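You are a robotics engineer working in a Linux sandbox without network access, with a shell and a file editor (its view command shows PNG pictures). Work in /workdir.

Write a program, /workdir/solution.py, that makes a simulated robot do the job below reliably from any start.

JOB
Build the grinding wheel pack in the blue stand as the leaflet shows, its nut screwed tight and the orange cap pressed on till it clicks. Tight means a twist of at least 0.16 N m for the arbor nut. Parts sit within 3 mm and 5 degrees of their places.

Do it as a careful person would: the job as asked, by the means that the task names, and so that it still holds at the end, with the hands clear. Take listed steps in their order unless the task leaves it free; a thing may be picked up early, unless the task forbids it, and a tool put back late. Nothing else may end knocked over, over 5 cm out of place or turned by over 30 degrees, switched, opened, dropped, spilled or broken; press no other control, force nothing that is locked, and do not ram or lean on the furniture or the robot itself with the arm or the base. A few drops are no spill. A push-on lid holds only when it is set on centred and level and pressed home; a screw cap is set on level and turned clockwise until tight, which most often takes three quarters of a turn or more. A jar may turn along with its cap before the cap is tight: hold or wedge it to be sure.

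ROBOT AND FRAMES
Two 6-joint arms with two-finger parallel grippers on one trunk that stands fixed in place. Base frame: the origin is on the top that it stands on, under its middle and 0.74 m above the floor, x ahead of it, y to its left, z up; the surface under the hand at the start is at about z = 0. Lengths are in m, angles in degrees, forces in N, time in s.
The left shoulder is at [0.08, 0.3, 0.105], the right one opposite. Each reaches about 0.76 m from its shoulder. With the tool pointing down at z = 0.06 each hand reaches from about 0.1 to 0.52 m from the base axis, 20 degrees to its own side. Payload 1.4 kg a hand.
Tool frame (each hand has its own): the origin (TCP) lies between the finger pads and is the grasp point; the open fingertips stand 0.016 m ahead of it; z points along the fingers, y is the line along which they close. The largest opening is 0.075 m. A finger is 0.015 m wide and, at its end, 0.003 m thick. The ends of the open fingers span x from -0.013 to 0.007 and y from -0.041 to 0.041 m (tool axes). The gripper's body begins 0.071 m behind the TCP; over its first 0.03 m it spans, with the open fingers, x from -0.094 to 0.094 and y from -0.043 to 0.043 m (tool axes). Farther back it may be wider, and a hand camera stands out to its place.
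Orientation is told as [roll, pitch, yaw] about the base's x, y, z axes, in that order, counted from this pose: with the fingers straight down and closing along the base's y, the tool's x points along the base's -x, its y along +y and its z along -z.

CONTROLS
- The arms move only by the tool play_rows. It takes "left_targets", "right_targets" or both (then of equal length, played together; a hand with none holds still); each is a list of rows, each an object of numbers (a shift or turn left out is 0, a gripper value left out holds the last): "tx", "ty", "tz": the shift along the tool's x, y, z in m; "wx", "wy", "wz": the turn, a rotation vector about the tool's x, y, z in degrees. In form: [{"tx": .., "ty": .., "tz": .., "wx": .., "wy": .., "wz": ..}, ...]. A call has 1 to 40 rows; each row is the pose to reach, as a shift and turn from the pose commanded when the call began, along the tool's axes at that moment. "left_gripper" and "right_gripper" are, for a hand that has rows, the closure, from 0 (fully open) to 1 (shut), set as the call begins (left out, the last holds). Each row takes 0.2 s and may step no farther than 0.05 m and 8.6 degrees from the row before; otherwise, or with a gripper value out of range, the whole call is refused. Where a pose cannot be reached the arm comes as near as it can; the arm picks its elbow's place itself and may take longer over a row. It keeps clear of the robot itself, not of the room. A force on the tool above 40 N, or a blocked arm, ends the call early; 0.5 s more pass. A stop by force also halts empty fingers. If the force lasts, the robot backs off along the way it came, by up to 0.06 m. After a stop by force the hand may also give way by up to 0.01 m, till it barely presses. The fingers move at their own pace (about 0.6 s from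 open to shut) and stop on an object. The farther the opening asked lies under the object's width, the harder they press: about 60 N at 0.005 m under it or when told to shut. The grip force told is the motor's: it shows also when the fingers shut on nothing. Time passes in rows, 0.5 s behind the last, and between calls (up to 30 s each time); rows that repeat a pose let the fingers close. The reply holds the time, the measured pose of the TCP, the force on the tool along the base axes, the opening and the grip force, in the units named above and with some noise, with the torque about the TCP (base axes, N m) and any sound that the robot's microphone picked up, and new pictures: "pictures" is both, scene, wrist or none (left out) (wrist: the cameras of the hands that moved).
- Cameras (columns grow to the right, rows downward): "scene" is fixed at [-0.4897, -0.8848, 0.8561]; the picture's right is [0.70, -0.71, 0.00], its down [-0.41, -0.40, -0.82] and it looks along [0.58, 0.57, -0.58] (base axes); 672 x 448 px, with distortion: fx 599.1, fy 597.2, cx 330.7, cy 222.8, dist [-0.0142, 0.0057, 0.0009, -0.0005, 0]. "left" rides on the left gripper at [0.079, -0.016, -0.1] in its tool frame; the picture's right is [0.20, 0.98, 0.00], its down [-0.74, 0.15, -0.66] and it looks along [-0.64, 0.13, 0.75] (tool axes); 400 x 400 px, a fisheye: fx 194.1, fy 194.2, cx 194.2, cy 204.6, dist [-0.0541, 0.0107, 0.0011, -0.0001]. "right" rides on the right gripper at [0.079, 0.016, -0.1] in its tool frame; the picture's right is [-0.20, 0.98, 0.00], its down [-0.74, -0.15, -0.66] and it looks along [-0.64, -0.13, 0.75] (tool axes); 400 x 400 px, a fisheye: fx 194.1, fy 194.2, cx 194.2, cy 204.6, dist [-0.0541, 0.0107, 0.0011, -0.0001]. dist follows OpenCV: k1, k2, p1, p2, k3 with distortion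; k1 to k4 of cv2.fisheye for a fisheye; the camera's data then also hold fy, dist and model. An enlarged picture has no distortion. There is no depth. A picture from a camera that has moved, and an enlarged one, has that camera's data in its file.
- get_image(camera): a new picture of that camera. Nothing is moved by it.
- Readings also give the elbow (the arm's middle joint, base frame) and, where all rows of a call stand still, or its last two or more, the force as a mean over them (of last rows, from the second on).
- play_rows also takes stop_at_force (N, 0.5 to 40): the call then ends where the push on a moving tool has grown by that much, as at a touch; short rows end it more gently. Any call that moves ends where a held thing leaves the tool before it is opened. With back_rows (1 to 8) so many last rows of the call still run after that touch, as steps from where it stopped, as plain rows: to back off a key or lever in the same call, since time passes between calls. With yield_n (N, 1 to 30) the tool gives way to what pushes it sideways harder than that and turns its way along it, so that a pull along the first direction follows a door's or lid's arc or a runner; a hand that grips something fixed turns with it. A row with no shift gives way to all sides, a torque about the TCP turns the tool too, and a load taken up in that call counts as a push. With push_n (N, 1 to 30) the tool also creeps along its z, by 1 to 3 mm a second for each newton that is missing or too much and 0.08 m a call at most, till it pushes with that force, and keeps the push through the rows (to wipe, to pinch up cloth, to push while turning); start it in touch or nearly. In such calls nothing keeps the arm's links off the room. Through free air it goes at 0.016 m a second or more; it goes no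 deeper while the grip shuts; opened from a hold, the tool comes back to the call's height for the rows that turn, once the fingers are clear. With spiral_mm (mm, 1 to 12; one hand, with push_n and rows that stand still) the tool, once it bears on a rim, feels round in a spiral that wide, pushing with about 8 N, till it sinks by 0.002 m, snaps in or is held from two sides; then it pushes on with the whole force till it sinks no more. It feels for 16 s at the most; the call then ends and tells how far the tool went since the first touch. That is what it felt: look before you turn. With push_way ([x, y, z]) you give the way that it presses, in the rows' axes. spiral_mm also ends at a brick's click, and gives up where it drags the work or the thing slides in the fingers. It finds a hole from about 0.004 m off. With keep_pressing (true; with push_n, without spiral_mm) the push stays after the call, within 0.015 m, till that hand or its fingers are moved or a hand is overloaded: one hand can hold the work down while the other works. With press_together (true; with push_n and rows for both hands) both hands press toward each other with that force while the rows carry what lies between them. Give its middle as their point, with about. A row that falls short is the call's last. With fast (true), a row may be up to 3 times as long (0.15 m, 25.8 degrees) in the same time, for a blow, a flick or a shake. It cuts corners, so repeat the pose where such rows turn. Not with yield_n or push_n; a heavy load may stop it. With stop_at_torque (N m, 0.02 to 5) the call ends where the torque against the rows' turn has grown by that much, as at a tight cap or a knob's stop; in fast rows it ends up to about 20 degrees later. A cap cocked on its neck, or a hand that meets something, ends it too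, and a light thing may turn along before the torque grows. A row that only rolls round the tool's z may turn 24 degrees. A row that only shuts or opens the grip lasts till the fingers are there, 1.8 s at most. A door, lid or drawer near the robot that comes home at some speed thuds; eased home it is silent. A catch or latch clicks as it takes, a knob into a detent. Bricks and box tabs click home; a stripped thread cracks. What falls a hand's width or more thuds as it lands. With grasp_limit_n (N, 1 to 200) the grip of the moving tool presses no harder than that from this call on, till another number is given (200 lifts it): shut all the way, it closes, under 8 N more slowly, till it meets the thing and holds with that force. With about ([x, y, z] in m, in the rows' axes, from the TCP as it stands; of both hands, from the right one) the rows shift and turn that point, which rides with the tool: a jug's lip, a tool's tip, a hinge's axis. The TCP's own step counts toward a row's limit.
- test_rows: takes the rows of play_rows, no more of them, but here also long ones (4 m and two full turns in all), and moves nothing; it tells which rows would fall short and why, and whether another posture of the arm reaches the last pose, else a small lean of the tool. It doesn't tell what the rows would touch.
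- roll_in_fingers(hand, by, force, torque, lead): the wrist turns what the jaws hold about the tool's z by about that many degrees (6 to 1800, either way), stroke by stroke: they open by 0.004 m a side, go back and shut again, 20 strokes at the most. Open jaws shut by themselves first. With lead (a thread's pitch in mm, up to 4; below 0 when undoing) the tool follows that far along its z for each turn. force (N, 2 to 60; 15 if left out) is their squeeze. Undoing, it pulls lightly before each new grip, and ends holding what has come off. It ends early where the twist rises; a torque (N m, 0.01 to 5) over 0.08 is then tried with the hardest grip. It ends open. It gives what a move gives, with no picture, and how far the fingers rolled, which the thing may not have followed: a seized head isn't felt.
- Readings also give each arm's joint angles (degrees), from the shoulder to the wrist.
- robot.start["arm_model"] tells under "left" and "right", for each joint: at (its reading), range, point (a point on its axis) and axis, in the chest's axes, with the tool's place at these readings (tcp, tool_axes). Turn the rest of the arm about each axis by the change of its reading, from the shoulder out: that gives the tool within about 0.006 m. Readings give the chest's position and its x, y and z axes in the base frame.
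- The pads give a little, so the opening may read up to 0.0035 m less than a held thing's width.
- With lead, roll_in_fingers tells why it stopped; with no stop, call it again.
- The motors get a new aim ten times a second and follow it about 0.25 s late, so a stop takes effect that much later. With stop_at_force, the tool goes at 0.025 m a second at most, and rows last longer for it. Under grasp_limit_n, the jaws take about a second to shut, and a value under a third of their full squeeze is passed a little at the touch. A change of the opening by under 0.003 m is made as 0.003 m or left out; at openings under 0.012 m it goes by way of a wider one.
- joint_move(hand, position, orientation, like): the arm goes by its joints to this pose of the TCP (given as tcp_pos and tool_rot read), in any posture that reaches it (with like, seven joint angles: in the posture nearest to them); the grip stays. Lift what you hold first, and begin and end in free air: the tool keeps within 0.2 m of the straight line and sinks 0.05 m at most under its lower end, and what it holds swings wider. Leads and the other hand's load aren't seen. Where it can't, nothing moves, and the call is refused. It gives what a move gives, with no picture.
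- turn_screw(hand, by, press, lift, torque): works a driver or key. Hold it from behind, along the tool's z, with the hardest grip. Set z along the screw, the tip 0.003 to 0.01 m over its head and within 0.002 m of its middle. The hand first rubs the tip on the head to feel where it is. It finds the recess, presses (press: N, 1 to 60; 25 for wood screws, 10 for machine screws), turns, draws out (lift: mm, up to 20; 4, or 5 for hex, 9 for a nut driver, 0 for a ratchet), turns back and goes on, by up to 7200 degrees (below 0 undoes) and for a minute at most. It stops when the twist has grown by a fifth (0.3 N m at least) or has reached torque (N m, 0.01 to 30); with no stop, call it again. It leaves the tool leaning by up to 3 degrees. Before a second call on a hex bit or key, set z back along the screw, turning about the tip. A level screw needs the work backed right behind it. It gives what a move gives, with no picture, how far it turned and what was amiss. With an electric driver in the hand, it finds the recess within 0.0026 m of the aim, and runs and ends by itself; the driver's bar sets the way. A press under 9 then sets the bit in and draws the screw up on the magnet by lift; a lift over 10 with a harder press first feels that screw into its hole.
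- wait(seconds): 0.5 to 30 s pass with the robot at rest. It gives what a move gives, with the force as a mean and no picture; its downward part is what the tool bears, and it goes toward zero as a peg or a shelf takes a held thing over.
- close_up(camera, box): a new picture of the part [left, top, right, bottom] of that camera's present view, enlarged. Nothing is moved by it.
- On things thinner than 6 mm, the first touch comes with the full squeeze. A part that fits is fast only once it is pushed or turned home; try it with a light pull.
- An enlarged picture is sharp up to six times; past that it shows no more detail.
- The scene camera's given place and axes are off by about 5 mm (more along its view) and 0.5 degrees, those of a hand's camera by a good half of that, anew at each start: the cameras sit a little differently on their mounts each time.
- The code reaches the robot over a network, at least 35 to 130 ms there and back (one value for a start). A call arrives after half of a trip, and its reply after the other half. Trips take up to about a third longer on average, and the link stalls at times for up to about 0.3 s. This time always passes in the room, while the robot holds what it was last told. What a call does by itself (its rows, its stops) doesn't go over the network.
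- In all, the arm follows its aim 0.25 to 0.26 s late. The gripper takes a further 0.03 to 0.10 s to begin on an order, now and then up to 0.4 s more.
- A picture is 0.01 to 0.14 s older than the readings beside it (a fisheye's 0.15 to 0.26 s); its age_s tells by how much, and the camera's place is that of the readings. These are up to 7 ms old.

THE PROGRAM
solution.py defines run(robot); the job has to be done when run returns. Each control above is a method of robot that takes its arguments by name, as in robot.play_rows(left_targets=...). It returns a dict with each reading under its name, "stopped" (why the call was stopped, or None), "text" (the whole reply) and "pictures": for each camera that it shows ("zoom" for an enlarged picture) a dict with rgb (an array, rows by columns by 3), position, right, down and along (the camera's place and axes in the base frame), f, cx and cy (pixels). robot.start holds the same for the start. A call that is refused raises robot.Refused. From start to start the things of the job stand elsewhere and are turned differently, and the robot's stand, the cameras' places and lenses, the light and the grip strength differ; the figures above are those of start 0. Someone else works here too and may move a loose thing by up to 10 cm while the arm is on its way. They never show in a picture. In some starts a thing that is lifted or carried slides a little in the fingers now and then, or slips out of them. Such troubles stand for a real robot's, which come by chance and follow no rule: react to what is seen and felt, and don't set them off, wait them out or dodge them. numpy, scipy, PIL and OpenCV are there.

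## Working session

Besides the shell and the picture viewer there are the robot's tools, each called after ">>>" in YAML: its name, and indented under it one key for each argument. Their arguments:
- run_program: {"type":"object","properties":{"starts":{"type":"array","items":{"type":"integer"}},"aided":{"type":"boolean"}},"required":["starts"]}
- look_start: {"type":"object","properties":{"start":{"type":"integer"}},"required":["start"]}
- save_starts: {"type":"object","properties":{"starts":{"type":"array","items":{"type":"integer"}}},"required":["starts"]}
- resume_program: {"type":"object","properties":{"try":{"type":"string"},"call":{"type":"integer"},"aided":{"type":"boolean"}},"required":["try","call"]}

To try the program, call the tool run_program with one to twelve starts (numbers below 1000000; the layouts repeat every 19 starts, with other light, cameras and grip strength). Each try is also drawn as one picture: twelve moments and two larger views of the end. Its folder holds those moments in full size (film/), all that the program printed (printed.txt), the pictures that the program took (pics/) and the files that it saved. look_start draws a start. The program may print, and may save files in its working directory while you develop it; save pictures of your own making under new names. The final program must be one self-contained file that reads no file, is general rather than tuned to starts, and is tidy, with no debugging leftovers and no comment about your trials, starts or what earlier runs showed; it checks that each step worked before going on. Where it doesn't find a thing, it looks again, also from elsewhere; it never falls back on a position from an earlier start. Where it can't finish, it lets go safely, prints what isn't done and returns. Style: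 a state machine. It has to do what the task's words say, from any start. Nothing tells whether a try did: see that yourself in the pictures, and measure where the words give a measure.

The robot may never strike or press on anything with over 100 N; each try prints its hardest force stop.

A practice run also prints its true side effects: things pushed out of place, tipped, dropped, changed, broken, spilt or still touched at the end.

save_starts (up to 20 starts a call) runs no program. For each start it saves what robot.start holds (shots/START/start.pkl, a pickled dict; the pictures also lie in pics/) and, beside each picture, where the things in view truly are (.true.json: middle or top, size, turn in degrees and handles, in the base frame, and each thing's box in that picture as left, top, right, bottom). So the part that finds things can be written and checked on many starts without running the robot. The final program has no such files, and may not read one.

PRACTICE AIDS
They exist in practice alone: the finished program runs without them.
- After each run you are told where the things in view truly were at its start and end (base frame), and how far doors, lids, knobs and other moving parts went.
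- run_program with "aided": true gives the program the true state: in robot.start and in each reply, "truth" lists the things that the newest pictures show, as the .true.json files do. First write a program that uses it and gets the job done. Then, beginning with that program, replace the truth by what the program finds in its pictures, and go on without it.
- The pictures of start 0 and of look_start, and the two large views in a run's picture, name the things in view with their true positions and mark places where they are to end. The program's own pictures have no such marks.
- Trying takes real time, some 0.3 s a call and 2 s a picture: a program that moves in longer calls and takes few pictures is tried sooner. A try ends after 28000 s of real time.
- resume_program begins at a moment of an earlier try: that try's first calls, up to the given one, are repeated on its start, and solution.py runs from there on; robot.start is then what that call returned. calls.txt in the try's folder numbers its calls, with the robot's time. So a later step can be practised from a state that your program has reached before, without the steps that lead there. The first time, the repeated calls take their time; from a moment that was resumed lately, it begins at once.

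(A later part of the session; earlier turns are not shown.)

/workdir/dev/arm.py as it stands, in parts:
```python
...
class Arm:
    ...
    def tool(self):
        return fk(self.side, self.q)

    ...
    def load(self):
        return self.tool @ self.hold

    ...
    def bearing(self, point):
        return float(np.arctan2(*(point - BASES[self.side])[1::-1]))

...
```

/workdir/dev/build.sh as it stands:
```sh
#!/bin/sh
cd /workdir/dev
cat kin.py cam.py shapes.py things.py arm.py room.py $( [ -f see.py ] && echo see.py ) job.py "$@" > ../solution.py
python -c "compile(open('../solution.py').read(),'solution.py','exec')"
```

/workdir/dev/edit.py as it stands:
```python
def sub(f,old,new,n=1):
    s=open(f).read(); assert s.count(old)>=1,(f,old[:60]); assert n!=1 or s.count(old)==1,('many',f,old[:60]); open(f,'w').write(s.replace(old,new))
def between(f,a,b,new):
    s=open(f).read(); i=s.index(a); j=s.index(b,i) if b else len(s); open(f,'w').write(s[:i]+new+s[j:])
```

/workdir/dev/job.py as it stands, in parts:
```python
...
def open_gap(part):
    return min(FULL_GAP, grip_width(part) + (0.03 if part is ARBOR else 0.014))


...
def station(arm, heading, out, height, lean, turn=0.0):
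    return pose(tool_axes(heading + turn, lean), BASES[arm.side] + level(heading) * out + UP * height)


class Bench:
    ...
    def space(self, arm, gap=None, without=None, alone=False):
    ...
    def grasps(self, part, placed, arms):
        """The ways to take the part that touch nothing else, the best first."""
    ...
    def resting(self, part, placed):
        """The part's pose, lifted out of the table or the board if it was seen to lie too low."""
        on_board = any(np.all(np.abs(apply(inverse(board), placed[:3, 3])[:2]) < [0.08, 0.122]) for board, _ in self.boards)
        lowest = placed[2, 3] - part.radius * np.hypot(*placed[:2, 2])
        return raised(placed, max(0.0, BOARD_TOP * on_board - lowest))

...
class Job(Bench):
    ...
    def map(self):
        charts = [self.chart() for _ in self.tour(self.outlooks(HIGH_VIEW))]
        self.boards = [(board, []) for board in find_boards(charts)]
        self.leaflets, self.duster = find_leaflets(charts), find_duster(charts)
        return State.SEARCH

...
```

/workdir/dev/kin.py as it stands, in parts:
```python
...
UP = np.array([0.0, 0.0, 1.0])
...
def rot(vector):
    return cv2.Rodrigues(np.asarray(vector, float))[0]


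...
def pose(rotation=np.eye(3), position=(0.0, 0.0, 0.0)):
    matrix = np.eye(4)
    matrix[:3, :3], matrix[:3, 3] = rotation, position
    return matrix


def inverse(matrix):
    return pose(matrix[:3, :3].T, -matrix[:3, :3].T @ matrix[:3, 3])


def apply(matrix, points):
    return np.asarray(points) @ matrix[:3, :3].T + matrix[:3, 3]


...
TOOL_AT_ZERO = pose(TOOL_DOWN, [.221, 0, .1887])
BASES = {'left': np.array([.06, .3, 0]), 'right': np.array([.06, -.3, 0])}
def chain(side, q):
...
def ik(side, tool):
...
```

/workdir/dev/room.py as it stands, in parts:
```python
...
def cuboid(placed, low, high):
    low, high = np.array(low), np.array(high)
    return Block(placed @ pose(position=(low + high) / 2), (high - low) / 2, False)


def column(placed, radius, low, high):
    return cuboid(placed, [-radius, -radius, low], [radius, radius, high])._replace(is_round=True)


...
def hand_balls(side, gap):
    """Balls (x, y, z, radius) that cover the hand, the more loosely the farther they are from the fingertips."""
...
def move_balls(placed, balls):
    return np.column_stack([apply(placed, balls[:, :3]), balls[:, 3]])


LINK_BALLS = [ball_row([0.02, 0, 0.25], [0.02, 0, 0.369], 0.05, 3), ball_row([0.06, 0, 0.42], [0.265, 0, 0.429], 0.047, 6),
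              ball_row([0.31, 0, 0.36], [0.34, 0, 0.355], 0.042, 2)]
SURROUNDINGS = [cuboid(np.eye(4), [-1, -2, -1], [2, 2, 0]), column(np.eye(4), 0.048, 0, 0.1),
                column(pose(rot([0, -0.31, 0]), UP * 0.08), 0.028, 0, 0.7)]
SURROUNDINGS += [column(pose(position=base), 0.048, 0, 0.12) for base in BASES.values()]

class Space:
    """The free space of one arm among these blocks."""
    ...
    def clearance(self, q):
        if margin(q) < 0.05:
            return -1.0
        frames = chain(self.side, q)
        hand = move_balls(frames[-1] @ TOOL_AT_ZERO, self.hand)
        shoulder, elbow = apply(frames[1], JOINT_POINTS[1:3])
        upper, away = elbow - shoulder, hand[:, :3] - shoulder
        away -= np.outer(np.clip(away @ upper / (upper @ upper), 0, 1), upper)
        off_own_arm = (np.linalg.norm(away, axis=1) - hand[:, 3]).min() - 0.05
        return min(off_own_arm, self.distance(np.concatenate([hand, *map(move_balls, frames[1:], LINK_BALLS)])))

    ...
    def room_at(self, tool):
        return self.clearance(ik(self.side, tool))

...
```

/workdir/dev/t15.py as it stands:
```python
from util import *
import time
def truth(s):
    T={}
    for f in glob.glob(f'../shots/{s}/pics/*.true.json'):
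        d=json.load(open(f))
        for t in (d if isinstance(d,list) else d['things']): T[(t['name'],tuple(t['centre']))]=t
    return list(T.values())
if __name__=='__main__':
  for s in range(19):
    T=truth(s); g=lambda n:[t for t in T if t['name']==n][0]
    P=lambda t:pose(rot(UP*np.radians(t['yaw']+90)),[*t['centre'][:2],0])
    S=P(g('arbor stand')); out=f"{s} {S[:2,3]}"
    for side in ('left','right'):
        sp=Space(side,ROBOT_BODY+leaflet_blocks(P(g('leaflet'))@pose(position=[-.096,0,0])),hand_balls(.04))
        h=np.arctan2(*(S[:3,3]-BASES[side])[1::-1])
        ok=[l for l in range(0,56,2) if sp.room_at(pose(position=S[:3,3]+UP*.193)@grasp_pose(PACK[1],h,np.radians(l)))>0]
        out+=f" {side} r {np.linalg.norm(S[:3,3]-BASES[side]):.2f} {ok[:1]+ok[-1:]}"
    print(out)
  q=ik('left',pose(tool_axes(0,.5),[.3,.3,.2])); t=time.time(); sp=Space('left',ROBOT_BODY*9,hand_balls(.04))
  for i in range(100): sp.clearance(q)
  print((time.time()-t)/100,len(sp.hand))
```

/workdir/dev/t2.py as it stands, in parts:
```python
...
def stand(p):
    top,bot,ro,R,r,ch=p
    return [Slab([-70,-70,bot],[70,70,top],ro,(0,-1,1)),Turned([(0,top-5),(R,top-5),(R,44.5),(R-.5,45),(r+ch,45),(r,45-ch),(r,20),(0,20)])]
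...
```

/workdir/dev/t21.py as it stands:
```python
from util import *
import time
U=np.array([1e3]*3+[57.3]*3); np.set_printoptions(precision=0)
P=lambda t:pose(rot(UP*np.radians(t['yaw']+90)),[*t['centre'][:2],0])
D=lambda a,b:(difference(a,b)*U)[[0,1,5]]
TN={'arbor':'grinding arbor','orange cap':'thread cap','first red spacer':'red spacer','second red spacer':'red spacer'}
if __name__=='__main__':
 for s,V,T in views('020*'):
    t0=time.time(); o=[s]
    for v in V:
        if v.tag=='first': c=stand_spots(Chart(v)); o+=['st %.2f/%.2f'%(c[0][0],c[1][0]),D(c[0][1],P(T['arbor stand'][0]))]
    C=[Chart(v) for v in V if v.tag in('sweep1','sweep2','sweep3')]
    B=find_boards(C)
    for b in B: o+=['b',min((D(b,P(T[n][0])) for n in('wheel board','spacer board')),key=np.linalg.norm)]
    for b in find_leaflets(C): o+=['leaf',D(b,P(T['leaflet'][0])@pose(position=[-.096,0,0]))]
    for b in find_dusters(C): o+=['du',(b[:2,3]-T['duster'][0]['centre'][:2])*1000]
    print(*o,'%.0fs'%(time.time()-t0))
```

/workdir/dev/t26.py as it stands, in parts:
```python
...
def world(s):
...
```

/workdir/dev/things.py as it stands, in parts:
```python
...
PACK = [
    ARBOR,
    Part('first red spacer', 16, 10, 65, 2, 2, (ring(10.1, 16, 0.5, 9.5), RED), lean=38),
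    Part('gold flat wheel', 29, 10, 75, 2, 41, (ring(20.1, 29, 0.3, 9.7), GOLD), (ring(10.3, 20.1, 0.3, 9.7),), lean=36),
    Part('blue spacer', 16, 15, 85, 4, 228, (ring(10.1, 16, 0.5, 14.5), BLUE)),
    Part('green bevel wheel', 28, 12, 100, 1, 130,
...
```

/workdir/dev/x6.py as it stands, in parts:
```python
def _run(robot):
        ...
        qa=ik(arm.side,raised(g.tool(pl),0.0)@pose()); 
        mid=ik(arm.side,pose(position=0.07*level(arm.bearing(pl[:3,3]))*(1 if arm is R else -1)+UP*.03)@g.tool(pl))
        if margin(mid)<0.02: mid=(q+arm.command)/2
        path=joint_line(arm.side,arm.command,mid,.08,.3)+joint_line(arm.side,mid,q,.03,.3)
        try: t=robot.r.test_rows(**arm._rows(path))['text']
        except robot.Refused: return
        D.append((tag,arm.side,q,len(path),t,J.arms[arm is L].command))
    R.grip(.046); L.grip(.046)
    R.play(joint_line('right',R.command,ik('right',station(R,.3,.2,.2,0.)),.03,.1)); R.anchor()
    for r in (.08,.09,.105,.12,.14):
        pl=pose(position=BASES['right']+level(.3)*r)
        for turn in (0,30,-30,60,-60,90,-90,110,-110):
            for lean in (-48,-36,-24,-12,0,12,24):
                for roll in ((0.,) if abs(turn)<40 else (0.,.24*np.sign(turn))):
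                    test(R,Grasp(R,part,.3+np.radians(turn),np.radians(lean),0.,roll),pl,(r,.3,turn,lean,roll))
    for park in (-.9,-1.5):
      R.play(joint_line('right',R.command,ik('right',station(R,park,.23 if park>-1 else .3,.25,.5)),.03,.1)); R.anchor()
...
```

>>> run_program:
  starts: [15]
  aided: true

```text
start 15: the program ran to its end; ended at 13 s after 8 calls; force stops 0; side effects: none; picture: runs/028_start15/film.png
truly, at the start (base frame, m): arbor stand middle [0.297, 0.033, 0.023], turned -88.0 degrees; grinding arbor middle [0.363, -0.295, 0.087], turned -90.0 degrees; red spacer middle [0.458, -0.275, 0.005], turned -28.0 degrees; gold flat wheel middle [0.289, 0.206, 0.013], turned -168.0 degrees; blue spacer middle [0.282, -0.185, 0.016], turned -101.0 degrees; green bevel wheel middle [0.354, 0.338, 0.014], turned -92.0 degrees; red spacer middle [0.227, -0.415, 0.005], turned -70.0 degrees; purple cup wheel middle [0.232, 0.361, 0.017], turned -21.0 degrees; yellow spacer middle [0.254, -0.088, 0.019], turned 14.0 degrees; brass washer middle [0.357, 0.454, 0.004], turned 174.0 degrees; arbor nut middle [0.527, 0.308, 0.006], turned 37.0 degrees; thread cap middle [0.087, -0.138, 0.008], turned -150.0 degrees; wheel board middle [0.309, 0.254, 0.007], turned -92.0 degrees; spacer board middle [0.32, -0.21, 0.015], turned -90.0 degrees; duster middle [0.286, 0.542, 0.023], its own corners [[0.331, 0.58, 0.001], [0.387, 0.484, 0.002], [0.283, 0.556, 0.058], [0.262, 0.645, 0.001]], 23% lying open; leaflet middle [0.574, 0.04, 0.133], turned -90.0 degrees
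truly, at the end (base frame, m): arbor stand middle [0.297, 0.033, 0.023], turned -88.0 degrees; grinding arbor middle [0.363, -0.295, 0.087], turned -90.0 degrees; red spacer middle [0.458, -0.275, 0.005], turned -28.0 degrees; gold flat wheel middle [0.289, 0.206, 0.013], turned -168.0 degrees; blue spacer middle [0.282, -0.185, 0.016], turned -101.0 degrees; green bevel wheel middle [0.354, 0.338, 0.014], turned -92.0 degrees; red spacer middle [0.227, -0.415, 0.005], turned -70.0 degrees; purple cup wheel middle [0.232, 0.361, 0.017], turned -21.0 degrees; yellow spacer middle [0.254, -0.088, 0.019], turned 14.0 degrees; brass washer middle [0.357, 0.454, 0.004], turned 174.0 degrees; arbor nut middle [0.527, 0.308, 0.006], turned 37.0 degrees; thread cap middle [0.087, -0.138, 0.008], turned -150.0 degrees; spacer board middle [0.32, -0.21, 0.015], turned -90.0 degrees; wheel board middle [0.309, 0.254, 0.007], turned -92.0 degrees; leaflet middle [0.574, 0.04, 0.133], turned -90.0 degrees; duster middle [0.286, 0.542, 0.023], its own corners [[0.331, 0.58, 0.001], [0.387, 0.484, 0.002], [0.283, 0.556, 0.058], [0.262, 0.645, 0.001]], 23% lying open
calls 8 cpu 0
```

```bash
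cd /workdir; cat runs/028_start15/log.txt | cut -c1-300; cd dev; sed -i "s/station(R,.3,.2,.2,0.)/station(R,.3,.22,.2,0.2)/" x6.py; python - <<'E'
from t26 import *
class A: side='right'
print(np.degrees(ik('right',station(A,.3,.2,.2,0.))), np.degrees(ik('right',station(A,.3,.22,.2,0.2))))
E
./build.sh debug.py x6.py
```

```text
[0 0s] == rise arbor
[1 2s]     move l 6 miss [ 2.1  0.2 -3.1  0.1  0.6  0. ] lead [-0.6 -1.7 -1.1  1.2 -1.1 -0.9] F [ 0.   1.4 -3.7] T [-0.05, -0.08, -0.05] z 226.9
[3 6s]     move r 6 miss [ 3.7  0.7 -2.4  0.2  0.   0.1] lead [ 0.6 -1.5 -1.2  0.9  1.4  0.9] F [ 1.  -1.2 -3.7] T [0.08, -0.09, 0.07] z 227.6
[5 9s]     grip (0.046,) gap 46.0 0.1
[6 10s]     grip (0.046,) gap 46.0 0.1
[7 12s]    TEXT play_rows ['right hand out of reach, approached as far as the arm can: row 5 (row 5: joint 4 at its end (1 is at the shoulder); short by 0.027 m and 5.0 degrees)']
[17. -4.  1.  3. -0. -0.] [ 17. -10.   5.  -7.   0.  -0.]
```

>>> run_program:
  starts: [15]
  aided: true

```text
start 15: the program ran to its end; ended at 90 s after 655 calls; force stops 0; side effects: none; picture: runs/029_start15/film.png
truly, at the start (base frame, m): arbor stand middle [0.297, 0.033, 0.023], turned -88.0 degrees; grinding arbor middle [0.363, -0.295, 0.087], turned -90.0 degrees; red spacer middle [0.458, -0.275, 0.005], turned -28.0 degrees; gold flat wheel middle [0.289, 0.206, 0.013], turned -168.0 degrees; blue spacer middle [0.282, -0.185, 0.016], turned -101.0 degrees; green bevel wheel middle [0.354, 0.338, 0.014], turned -92.0 degrees; red spacer middle [0.227, -0.415, 0.005], turned -70.0 degrees; purple cup wheel middle [0.232, 0.361, 0.017], turned -21.0 degrees; yellow spacer middle [0.254, -0.088, 0.019], turned 14.0 degrees; brass washer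 middle [0.357, 0.454, 0.004], turned 174.0 degrees; arbor nut middle [0.527, 0.308, 0.006], turned 37.0 degrees; thread cap middle [0.087, -0.138, 0.008], turned -150.0 degrees; wheel board middle [0.309, 0.254, 0.007], turned -92.0 degrees; spacer board middle [0.32, -0.21, 0.015], turned -90.0 degrees; duster middle [0.286, 0.542, 0.023], its own corners [[0.331, 0.58, 0.001], [0.387, 0.484, 0.002], [0.283, 0.556, 0.058], [0.262, 0.645, 0.001]], 23% lying open; leaflet middle [0.574, 0.04, 0.133], turned -90.0 degrees
truly, at the end (base frame, m): arbor stand middle [0.297, 0.033, 0.023], turned -88.0 degrees; grinding arbor middle [0.363, -0.295, 0.087], turned -90.0 degrees; red spacer middle [0.458, -0.275, 0.005], turned -28.0 degrees; gold flat wheel middle [0.289, 0.206, 0.013], turned -168.0 degrees; green bevel wheel middle [0.354, 0.338, 0.014], turned -92.0 degrees; purple cup wheel middle [0.232, 0.361, 0.017], turned -21.0 degrees; brass washer middle [0.357, 0.454, 0.004], turned 174.0 degrees; arbor nut middle [0.527, 0.308, 0.006], turned 37.0 degrees; thread cap middle [0.087, -0.138, 0.008], turned -150.0 degrees; wheel board middle [0.309, 0.254, 0.007], turned -92.0 degrees; leaflet middle [0.574, 0.04, 0.133], turned -90.0 degrees; duster middle [0.286, 0.542, 0.023], its own corners [[0.331, 0.58, 0.001], [0.387, 0.484, 0.002], [0.283, 0.556, 0.058], [0.262, 0.645, 0.001]], 23% lying open
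calls 12 cpu 4
```

```bash
cd /workdir/dev; cat > t41.py <<'E'
from t26 import *
import re
D=pickle.load(open(sorted(glob.glob('../runs/029*'))[-1]+'/tests.pkl','rb'))
def status(d):
    t=d[4]
    if 'fall short' not in t: return '.'
    rows=[int(x) for x in re.findall(r'\d+',t.split('row',1)[1].split('(')[0])]
    if d[3] not in rows: return ','
    return 'B' if "robot's body" in t else 'O' if 'other arm' in t else 'J' if 'joint' in t else 'X'
if __name__=='__main__':
  print(len(D))
  for r in (.08,.09,.105,.12,.14):
    print('r',r,'lean -48..24')
    o=[]
    for turn in (-110,-90,-60,-30,0,30,60,90,110):
        S=[''.join(([status(d) for d in D if d[1]=='right' and d[0][:4]==(r,.3,turn,l) and bool(d[0][4])==ro]+[' '])[0] for l in (-48,-36,-24,-12,0,12,24)) for ro in (0,1)]
        o.append('%d:%s'%(turn,'|'.join(S) if abs(turn)>40 else S[0]))
    print('   '.join(o))
  for park in (-.9,-1.5):
    for r in (.09,.12):
        print(park,r,'  '.join('b%s:'%b+'|'.join(''.join(([status(d) for d in D if d[1]=='left' and d[0]==(r,b,t,l,park)]+[' '])[0] for l in (30,42,54)) for t in (-60,-30,0,30)) for b in (-.3,.15,.6,1.0)))
E
python t41.py
```

```text
643
r 0.08 lean -48..24
-110:BBBBBB |BBBBBB    -90:.BBBBBB|..BBBBB   -60:...BBB |....BBB   -30:...BBB    0:.BBBBB    30:.BBBBB    60:BBBBBB |....BBB   90:BBBBBBB|BBBBBBB   110:BBBBBB |BBBBBB 
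r 0.09 lean -48..24
-110:BBBBBB |BBBBBB    -90:..BBBBB|...BBBB   -60:....BBB|....BBB   -30:....BB    0:..BBBB    30:..BBBB    60:.BBBBBB|....BBB   90:BBBBBBB|BBBBBBB   110:BBBBBB |BBBBBB 
r 0.105 lean -48..24
-110:.BBBBB |......    -90:...BBBB|.......   -60:....BBB|......B   -30:.....B    0:..BBBB    30:..BBBB    60:.....BB|......B   90:BBBBBBB|B......   110:BBBBBB |BBBB.. 
r 0.12 lean -48..24
-110:....BB |.......   -90:.......|.......   -60:......B|.......   -30:.......   0:...BBB    30:...BBBB   60:.......|.......   90:.......|.......   110:BBBBBB |BBBB...
r 0.14 lean -48..24
-110:...... |.......   -90:.......|.......   -60:.......|.......   -30:.......   0:....BBB   30:....BBB   60:.......|.......   90:.......|.......   110:.BBB.. |.......
-0.9 0.09 b-0.3:   | OO| OB| OO  b0.15:  .| O.|OBB| BB  b0.6: ..|BBB|BBB|BBB  b1.0:BBB|BBB|BBB|BBB
-0.9 0.12 b-0.3:   |  .| OO|  O  b0.15:  .| ..|...| BO  b0.6:...|...|...|.BB  b1.0:...|B..|BB.|BBB
-1.5 0.09 b-0.3:   | OO| OB| OB  b0.15:  .| O.|OBB| BB  b0.6: ..|BBB|BBB|BBB  b1.0:BBB|BBB|BBB|BBB
-1.5 0.12 b-0.3:   |  .| OO|  B  b0.15:  .| ..|...| BB  b0.6:...|...|...|.BB  b1.0:...|B..|BB.|BBB
```

```bash
cd /workdir/dev; cat > t42.py <<'E'
from t41 import *
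from scipy.optimize import minimize
np.set_printoptions(precision=0)
S=[(d[1],d[2],status(d) in 'BO',.046,d[0],d[5],d[4]) for d in D if status(d) in '.BO']
for d in pickle.load(open('../runs/023_start15/tests.pkl','rb')):
    if 'every row' in d[2] or "robot's body" in d[2] and 'another' not in d[2]: S.append(('right',d[1],"robot's body" in d[2],.075,None,None,d[2]))
bad=np.array([s[2] for s in S]); F=[chain(s[0],s[1]) for s in S]
W=np.array([move_balls(f[-1]@TOOL_AT_ZERO,hand_balls(s[0],s[3])) for f,s in zip(F,S)]); A=np.array([np.concatenate([*map(move_balls,f[1:],LINK_BALLS)]) for f in F]); WA=np.concatenate([W,A],1)
cur=np.array([Space(s[0],SURROUNDINGS[1:],hand_balls(s[0],s[3])).clearance(s[1]) for s in S])*1000
left=np.array([s[0]=='left' for s in S]); new=np.array([s[4] is not None for s in S])
for nm,m in (('own',new&~left),('other',left),('old',~new)):
    print(nm,'bad clearances top',np.sort(cur[m&bad])[::-1][:30:2],'\n   good lowest',np.sort(cur[m&~bad])[:30:2])
def box(L,R,c,h,rnd=False):
    l=np.abs(L-c)
    if rnd: l=np.stack([np.hypot(l[...,0],l[...,1]),0*l[...,0],l[...,2]],-1)
    b=l-h; return (np.linalg.norm(np.maximum(b,0),axis=2)+np.minimum(b.max(2),0)-R).min(1)
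L1=np.array([apply(inverse(f[0]),w[:,:3]) for f,w in zip(F,W)]); L2=np.array([apply(inverse(f[1]),w[:,:3]) for f,w in zip(F,W)])
def parts(x):
    x=x/1000; R=W[...,3]; RA=WA[...,3]
    return np.array([box(L2,R,[.02,0,.25],[x[0],x[1],.13]),box(W[...,:3],R,[.06,-.3,0],[x[2],x[2],x[3]],1),box(W[...,:3],R,[x[7],-.3,0],[x[4],x[5],x[6]]),
       box(WA[...,:3],RA,[0,0,0],[x[8],x[8],x[9]],1),box(apply(M,WA[...,:3]),RA,[0,0,.35],[x[10],x[10],.35],1)])*1000
M=inverse(pose(rot([0,-.31,0]),UP*.08))
def loss(x):
    c=parts(x).min(0); m=np.where(bad,c,-c); return np.minimum(np.maximum(m+1.5,0),15).sum()+1e-3*((x-x0)**2).sum()
if __name__=='__main__':
  for x0 in (np.array([38,38,50,130,50,60,30,60,45,95,25.]),np.array([38,38,55,140,40,90,20,60,45,95,25.])):
    r=minimize(loss,x0,method='Powell',options=dict(maxiter=4,xtol=.01)); print(r.x,loss(x0),r.fun)
  c=parts(r.x); k=0
  for s,b,cc in zip(S,bad,c.T):
    if ((b and cc.min()>3) or (not b and cc.min()<-4)) and k<30: k+=1; print(s[0],b,s[4],cc,re.findall(r'short by (\S+)',s[6]))
E
time python t42.py
```

```text
own bad clearances top [22. 19. 16. 14. 10.  5.  3.  2.  1. -1. -1. -3. -4. -4. -6.] 
   good lowest [-17. -12. -11.  -8.  -8.  -8.  -6.  -5.  -5.  -5.  -4.  -4.  -4.  -3.  -3.]
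other bad clearances top [36. 31. 31. 30. 26. 25. 24. 23. 18. 17. 17. 17. 11. 11. 10.] 
   good lowest [ 9. 10. 13. 17. 18. 18. 18. 18. 18. 20. 26. 27. 27. 31. 32.]
old bad clearances top [ 40.  23.  18.  13.   7.   5.   4.   0.  -2.  -5.  -7.  -7.  -7.  -8. -10.] 
   good lowest [-18. -17. -16. -15. -13. -11. -11. -11. -10. -10.  -9.  -8.  -8.  -7.  -7.]
[ 31.  24.  56. 122.  52.  92.  56.  45.  31.  95.  20.] 1472.5134263364423 528.9014772999988
[ 31.  22.  56. 125.  45.  92.  57.  50.  31.  95.  20.] 1129.998260370438 511.1845174092716
right False (0.08, 0.3, -90, -48, 0.0) [ 26. -10.   4. 270. 291.] []
right False (0.08, 0.3, -90, -48, np.float64(-0.24)) [ 40.  -4.  15. 270. 289.] []
right False (0.08, 0.3, -90, -36, np.float64(-0.24)) [ 31.  -5.  15. 270. 282.] []
right False (0.09, 0.3, -90, -36, 0.0) [ 30.  -5.  12. 270. 274.] []
right True (0.105, 0.3, 0, -24, 0.0) [  3.  18.  53. 238. 249.] ['0.004']
right False (0.105, 0.3, -110, -48, 0.0) [ 30.  -9.   6. 265. 286.] []
right False (0.12, 0.3, -30, 24, 0.0) [ 20.  -7.  12. 173. 183.] []
right True (0.12, 0.3, 110, -12, np.float64(0.24)) [ 42.  19.   6. 164. 175.] ['0.003']
right True (0.12, 0.3, 110, 0, 0.0) [ 31.   3.   4. 186. 197.] ['0.005']
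right True (0.12, 0.3, 110, 12, 0.0) [ 24.   3.  18. 209. 221.] ['0.006']
right True (0.12, 0.3, -110, 0, 0.0) [ 31.   3.  29. 221. 218.] ['0.005']
right True (0.12, 0.3, -110, 12, 0.0) [ 24.   3.  32. 204. 216.] ['0.004']
left True (0.09, 0.6, -30, 54, -0.9) [245.  18.   6. 142. 127.] ['0.013']
left True (0.09, 0.6, -30, 54, -1.5) [245.  18.   6. 142. 127.] ['0.013']
right False None [ 21.  -6.   8. 288. 277.] []
right False None [  8.  -8.   1. 225. 217.] []
right True None [ 19.   6.  24. 230. 204.] ['0.005']
right True None [  4.  31. 100. 242. 210.] ['0.008']
right False None [  5. -11.   3. 244. 250.] []
right True None [  6.   4.  25. 256. 234.] ['0.035']
right False None [ 29.  -5.  15. 198. 212.] []
right True None [ 24.   5.  30. 138. 149.] ['0.006']
right True None [  3.   7.  78. 241. 208.] ['0.004']
right True None [176. 366. 331.  90.  65.] ['0.049']
right True None [194. 377. 343. 118.  56.] ['0.061']
right True None [196. 213. 189.  13.   8.] ['0.011']
right True None [230. 269. 236.   5.  29.] ['0.035']
right True None [187. 342. 302. 128.  86.] ['0.005']
right True None [183. 334. 303.  63.  26.] ['0.02']
right True None [212. 358. 317.  77.  48.] ['0.088']
real	1m36.032s
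user	1m25.691s
sys	0m10.509s
```

```bash
cd /workdir/dev; python - <<'E'
from edit import *
sub('room.py',"SURROUNDINGS += [column(pose(position=base), 0.048, 0, 0.12) for base in BASES.values()]",
"SURROUNDINGS += [column(pose(position=base), 0.055, 0, 0.123) for base in BASES.values()]\nSURROUNDINGS += [cuboid(pose(position=base), [-0.06, -0.092, 0], [0.036, 0.092, 0.05]) for base in BASES.values()]")
sub('room.py',".min() - 0.05\n",".min() - 0.042\n")
E
time python t26.py 0 6 11 18 1 2 3 7 8 13 16
```

```text
0 red(0.23,-0.25 t27): r T-60 L30 +0 roll-0.12; yell(0.14,-0.25 t0): l T-60 L42 +0 4s
6 blue(0.16,-0.28 t17): l T-70 L60 +0 roll0.12 PASS; cup(0.48,0.15 t0): l T-50 L36 +0; bras(0.06,0.14 t0): l T-60 L30 +0 4s
11 red(0.18,-0.37 t0): r T-80 L36 +0; arbo(0.56,0.13 t0): l T0 L24 +0 PASS; oran(0.13,-0.24 t0): r T-60 L-24 +0 PASS 4s
18 blue(0.57,-0.13 t0): r T70 L42 +0; cup(0.16,0.33 t0): l T40 L-12 +0 PASS; arbo(0.49,0.39 t0): l T-60 L24 +0; oran(0.34,-0.30 t0): r T0 L28 +0 2s
1 cup(0.18,0.30 t0): l T30 L20 +0 roll0.12; arbo(0.51,0.31 t0): l T-70 L30 +0 3s
2 bras(0.17,0.25 t0): r T50 L36 +0; oran(0.28,-0.20 t0): l T0 L24 +0 3s
3 cup(0.17,0.34 t0): l T40 L16 +0 2s
7 red(0.18,-0.19 t0): r T-50 L36 +0; arbo(0.15,0.40 t0): l T80 L24 +0; oran(0.07,-0.15 t0): r T-60 L20 +0 2s
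8 yell(0.20,-0.30 t0): r T-70 L30 +0 2s
13  2s
16 red(0.22,-0.43 t18): r T50 L30 +0; yell(0.36,-0.56 t19): r T-50 L24 +0; arbo(0.51,0.17 t0): l T0 L24 +0 PASS; oran(0.19,-0.29 t0): r T-90 L16 +0 2s
real	0m32.182s
user	0m32.058s
sys	0m0.216s
```

```bash
cd /workdir/dev; cat > t43.py <<'E'
from t26 import *
s,name=int(sys.argv[1]),sys.argv[2]; J=world(s)
for part in PACK:
    if name in part.name: break
    J.lying.pop(part,None); J.mounted.append(part)
pl=J.resting(part,J.lying[part]); print(pl[:3,2],pl[:3,3],'stand',J.stand[:3,3]*1000,[b[:2,3]*1000 for b,_ in J.boards]); seen=[]
for k,g in enumerate(J.grasps(part,pl,J.arms)):
    if any(o.arm is g.arm and abs(o.heading-g.heading)<.3 and abs(o.lean-g.lean)<.15 for o in seen): continue
    seen.append(g); sp=J.space(g.arm,open_gap(part),part,alone=True)
    print(k,g.arm.side,'T%.0f L%.0f'%(np.degrees(g.heading-g.arm.bearing(pl[:3,3])),np.degrees(g.lean)),g.lift,g.roll,'room %.1f'%(sp.room_at(g.tool(pl))*1000),'robot %.1f'%(1000*Space(g.arm.side,SURROUNDINGS[1:],sp.hand).room_at(g.tool(pl))),np.degrees(ik(g.arm.side,g.tool(pl))))
    if len(seen)>9: break
E
python t43.py 6 blue; python t43.py 0 yellow; python t43.py 11 orange
```

```text
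[-0.  0.  1.] [ 0. -0.  0.] stand [ 248. -101.    0.] [array([264., 129.]), array([ 255., -378.])]
0 left T-70 L60 0.0 0.12 room 2.3 robot 25.1 [-73.  60. -47. -36.  42.  78.]
6 left T-70 L48 0.0 0.12 room 2.3 robot 5.2 [-77.  63. -55. -30.  29.  76.]
15 left T120 L-36 0.004 0.0 room 2.4 robot 18.4 [ -72.   59.  -42.  -34.   18. -110.]
19 right T-30 L-24 0.004 -0.12 room 1.3 robot 5.6 [ -4. -18.  55. -29.  -2.  18.]
26 right T-50 L-36 0.006 -0.12 room 2.8 robot 15.3 [-22.  -4.  52. -26. -11.  17.]
40 right T-30 L-36 0.006 -0.12 room 1.0 robot 9.6 [ -7.  -4.  49. -26.  -5.  14.]
64 right T-10 L-42 0.006 -0.12 room 0.6 robot 6.6 [  7.   4.  45. -23.   2.  11.]
65 right T-40 L-48 0.006 -0.12 room -0.5 robot 16.6 [-16.  10.  45. -23. -10.  12.]
71 left T110 L-24 0.004 -0.12 room 2.9 robot 3.2 [ -75.   66.  -61.  -21.    6. -101.]
72 right T-10 L-24 0.004 -0.24 room -0.8 robot 5.8 [ 16. -14.  53. -28.   9.  23.]
[0. 0. 1.] [ 0. -0.  0.] stand [298. -87.   0.] [array([320., 170.]), array([ 320., -310.])]
0 left T-60 L42 0.0 0.0 room 13.0 robot 13.4 [-74.  56. -43. -32.  38.  62.]
3 left T-40 L42 0.0 0.0 room 8.9 robot 8.9 [-76.  44. -19. -57.  29.  38.]
37 left T-20 L42 0.0 -0.12 room 5.2 robot 5.2 [-76.  41. -12. -66.  22.  16.]
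44 left T-40 L54 0.0 0.0 room 4.1 robot 12.6 [-73.  39.  -3. -78.  38.  34.]
56 left T10 L30 0.0 -0.24 room 6.0 robot 6.0 [-78.  46. -24. -53.   9. -12.]
59 left T0 L42 0.0 -0.24 room 5.1 robot 5.1 [-77.  38.  -5. -75.  14.  -6.]
74 left T-80 L42 0.0 0.24 room 6.8 robot 15.3 [-73.  54. -37. -31.  42.  88.]
76 left T-20 L54 0.0 0.0 room 4.1 robot 6.1 [-77.  33.   9. -93.  20.  15.]
79 left T30 L30 0.0 -0.24 room 3.9 robot 3.9 [-80.  43. -19. -57.  -3. -31.]
106 right T-40 L-12 0.0 0.0 room 10.7 robot 14.5 [ 16. -15.  54. -28.  -4.  21.]
[0. 0. 1.] [ 0. -0.  0.] stand [ 293. -179.    0.] [array([320.,  70.]), array([ 317., -406.])]
0 right T-60 L-24 0.0 0.0 room 0.0 robot 11.5 [  8.  -4.  54. -28. -10.  24.]
3 left T-60 L42 0.002 0.0 room 2.7 robot 2.7 [-75.  53. -36. -36.  38.  62.]
5 left T-40 L48 0.0 -0.12 room 1.8 robot 5.6 [-74.  44. -14. -62.  38.  35.]
14 right T-30 L0 0.004 -0.12 room 4.0 robot 4.0 [ 41. -26.  58. -29.   6.  29.]
21 left T120 L-18 0.0 0.0 room 1.1 robot 6.3 [ -73.   57.  -40.  -23.   17. -111.]
68 right T-20 L-12 0.004 -0.24 room 0.8 robot 13.9 [ 45.  -8.  51. -27.   8.  25.]
88 left T-20 L54 0.004 -0.12 room 1.9 robot 3.4 [-76.  33.   9. -92.  26.  12.]
92 left T100 L-18 0.002 -0.12 room 0.4 robot 9.7 [-72.  64. -53. -17.  18. -89.]
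99 right T-80 L-24 0.004 -0.12 room 1.3 robot 4.2 [  1.  -6.  55. -26. -10.  38.]
136 left T70 L0 0.002 -0.24 room 1.1 robot 4.8 [-77.  64. -58. -18.   6. -64.]
```

```bash
cd /workdir; cat > solution.py <<'E'
def run(robot):
    def show(tag):
        o=robot.get_image(camera='right')
        for t in o['truth']:
            if 'grinding arbor' in t['name']: print(tag,t['centre'],t['tilt'],o['right_finger_gap'],o['right_tcp_pos'])
    o=robot.play_rows(right_targets=[{}]*5,right_gripper=1-.05/.075,grasp_limit_n=200); print([l for l in o['text'].split('\n') if 'heard' in l])
    show('open')
E
```

```text
(no output)
```

>>> resume_program:
  try: "024_start16"
  call: 124
  aided: true

```text
start 16: the program crashed; ended at 214 s after 2 calls; force stops 0; side effects: none; picture: runs/030_start16/film.png
truly, at the start (base frame, m): arbor stand middle [0.287, -0.168, 0.023], turned -86.0 degrees; grinding arbor middle [0.363, -0.495, 0.087], turned -90.0 degrees; red spacer middle [0.22, -0.435, 0.009], turned 99.0 degrees; gold flat wheel middle [0.235, 0.162, 0.013], turned 116.0 degrees; blue spacer middle [0.282, -0.381, 0.016], turned -164.0 degrees; green bevel wheel middle [0.362, 0.155, 0.014], turned -90.0 degrees; red spacer middle [0.412, -0.227, 0.005], turned -50.0 degrees; purple cup wheel middle [0.135, 0.014, 0.009], turned 132.0 degrees; yellow spacer middle [0.359, -0.552, 0.015], turned -96.0 degrees; brass washer middle [0.421, -0.047, 0.009], turned -91.0 degrees; arbor nut middle [0.506, 0.169, 0.006], turned 139.0 degrees; thread cap middle [0.191, -0.286, 0.008], turned -36.0 degrees; duster middle [0.286, 0.342, 0.023], its own corners [[0.331, 0.38, 0.001], [0.387, 0.284, 0.002], [0.283, 0.356, 0.058], [0.262, 0.445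, 0.001]], 23% lying open; spacer board middle [0.32, -0.41, 0.015], turned -90.0 degrees; leaflet middle [0.575, -0.164, 0.133], turned -91.0 degrees; wheel board middle [0.32, 0.07, 0.007], turned -90.0 degrees
truly, at the end (base frame, m): arbor stand middle [0.287, -0.168, 0.023], turned -86.0 degrees; grinding arbor middle [0.273, -0.186, 0.111], turned -32.0 degrees; red spacer middle [0.22, -0.435, 0.009], turned 99.0 degrees; gold flat wheel middle [0.235, 0.162, 0.013], turned 116.0 degrees; blue spacer middle [0.282, -0.381, 0.016], turned -164.0 degrees; green bevel wheel middle [0.362, 0.155, 0.014], turned -90.0 degrees; red spacer middle [0.412, -0.227, 0.005], turned -50.0 degrees; purple cup wheel middle [0.135, 0.014, 0.009], turned 132.0 degrees; yellow spacer middle [0.359, -0.552, 0.015], turned -96.0 degrees; brass washer middle [0.421, -0.047, 0.009], turned -91.0 degrees; arbor nut middle [0.506, 0.169, 0.006], turned 139.0 degrees; thread cap middle [0.191, -0.286, 0.008], turned -36.0 degrees; duster middle [0.286, 0.342, 0.023], its own corners [[0.331, 0.38, 0.001], [0.387, 0.284, 0.002], [0.283, 0.356, 0.058], [0.262, 0.445, 0.001]], 23% lying open; wheel board middle [0.32, 0.07, 0.007], turned -90.0 degrees; spacer board middle [0.32, -0.41, 0.015], turned -90.0 degrees; leaflet middle [0.575, -0.164, 0.133], turned -91.0 degrees
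[]
Traceback (most recent call last):
  File "solution.py", line 7, in run
    show('open')
    ~~~~^^^^^^^^
  File "solution.py", line 5, in show
    if 'grinding arbor' in t['name']: print(tag,t['centre'],t['tilt'],o['right_finger_gap'],o['right_tcp_pos'])
                                                                      ~^^^^^^^^^^^^^^^^^^^^
KeyError: 'right_finger_gap'
```

```bash
cd /workdir; cat > solution.py <<'E'
def run(robot):
    def show(tag,r):
        o=robot.get_image(camera='right')
        for t in o['truth']:
            if 'grinding arbor' in t['name']: print(tag,t['centre'],t['tilt'],r['right_finger_gap'],r['right_gripper_force'],r['right_tcp_pos'])
    for f in (20,8,3):
        show(f,robot.play_rows(right_targets=[{}]*3,right_gripper=1,grasp_limit_n=f))
    show('23',robot.play_rows(right_targets=[{}]*5,right_gripper=1-.023/.075))
    show('open',robot.play_rows(right_targets=[{}]*5,right_gripper=1-.05/.075,grasp_limit_n=200))
E
```

```text
(no output)
```

>>> resume_program:
  try: "024_start16"
  call: 124
  aided: true

```text
start 16: the program ran to its end; ended at 220 s after 10 calls; force stops 0; side effects: none; picture: runs/031_start16/film.png
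truly, at the start (base frame, m): arbor stand middle [0.287, -0.168, 0.023], turned -86.0 degrees; grinding arbor middle [0.363, -0.495, 0.087], turned -90.0 degrees; red spacer middle [0.22, -0.435, 0.009], turned 99.0 degrees; gold flat wheel middle [0.235, 0.162, 0.013], turned 116.0 degrees; blue spacer middle [0.282, -0.381, 0.016], turned -164.0 degrees; green bevel wheel middle [0.362, 0.155, 0.014], turned -90.0 degrees; red spacer middle [0.412, -0.227, 0.005], turned -50.0 degrees; purple cup wheel middle [0.135, 0.014, 0.009], turned 132.0 degrees; yellow spacer middle [0.359, -0.552, 0.015], turned -96.0 degrees; brass washer middle [0.421, -0.047, 0.009], turned -91.0 degrees; arbor nut middle [0.506, 0.169, 0.006], turned 139.0 degrees; thread cap middle [0.191, -0.286, 0.008], turned -36.0 degrees; duster middle [0.286, 0.342, 0.023], its own corners [[0.331, 0.38, 0.001], [0.387, 0.284, 0.002], [0.283, 0.356, 0.058], [0.262, 0.445, 0.001]], 23% lying open; spacer board middle [0.32, -0.41, 0.015], turned -90.0 degrees; leaflet middle [0.575, -0.164, 0.133], turned -91.0 degrees; wheel board middle [0.32, 0.07, 0.007], turned -90.0 degrees
truly, at the end (base frame, m): arbor stand middle [0.287, -0.168, 0.023], turned -86.0 degrees; grinding arbor middle [0.287, -0.168, 0.103], turned -25.0 degrees; red spacer middle [0.22, -0.435, 0.009], turned 99.0 degrees; gold flat wheel middle [0.235, 0.162, 0.013], turned 116.0 degrees; blue spacer middle [0.282, -0.381, 0.016], turned -164.0 degrees; green bevel wheel middle [0.362, 0.155, 0.014], turned -90.0 degrees; red spacer middle [0.412, -0.227, 0.005], turned -50.0 degrees; purple cup wheel middle [0.135, 0.014, 0.009], turned 132.0 degrees; yellow spacer middle [0.359, -0.552, 0.015], turned -96.0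 degrees; brass washer middle [0.421, -0.047, 0.009], turned -91.0 degrees; arbor nut middle [0.506, 0.169, 0.006], turned 139.0 degrees; thread cap middle [0.191, -0.286, 0.008], turned -36.0 degrees; duster middle [0.286, 0.342, 0.023], its own corners [[0.331, 0.38, 0.001], [0.387, 0.284, 0.002], [0.283, 0.356, 0.058], [0.262, 0.445, 0.001]], 23% lying open; wheel board middle [0.32, 0.07, 0.007], turned -90.0 degrees; spacer board middle [0.32, -0.41, 0.015], turned -90.0 degrees; leaflet middle [0.575, -0.164, 0.133], turned -91.0 degrees
20 [0.286, -0.17, 0.104] 3 0.0192 19.4 [0.285, -0.1706, 0.1402]
8 [0.287, -0.17, 0.104] 2 0.0194 6.8 [0.2859, -0.1699, 0.1403]
3 [0.287, -0.17, 0.104] 2 0.0194 6.2 [0.286, -0.1698, 0.1403]
23 [0.287, -0.168, 0.103] 0 0.0235 0.7 [0.2858, -0.1695, 0.1401]
open [0.287, -0.168, 0.103] 0 0.0504 0.0 [0.2858, -0.1696, 0.1399]
```

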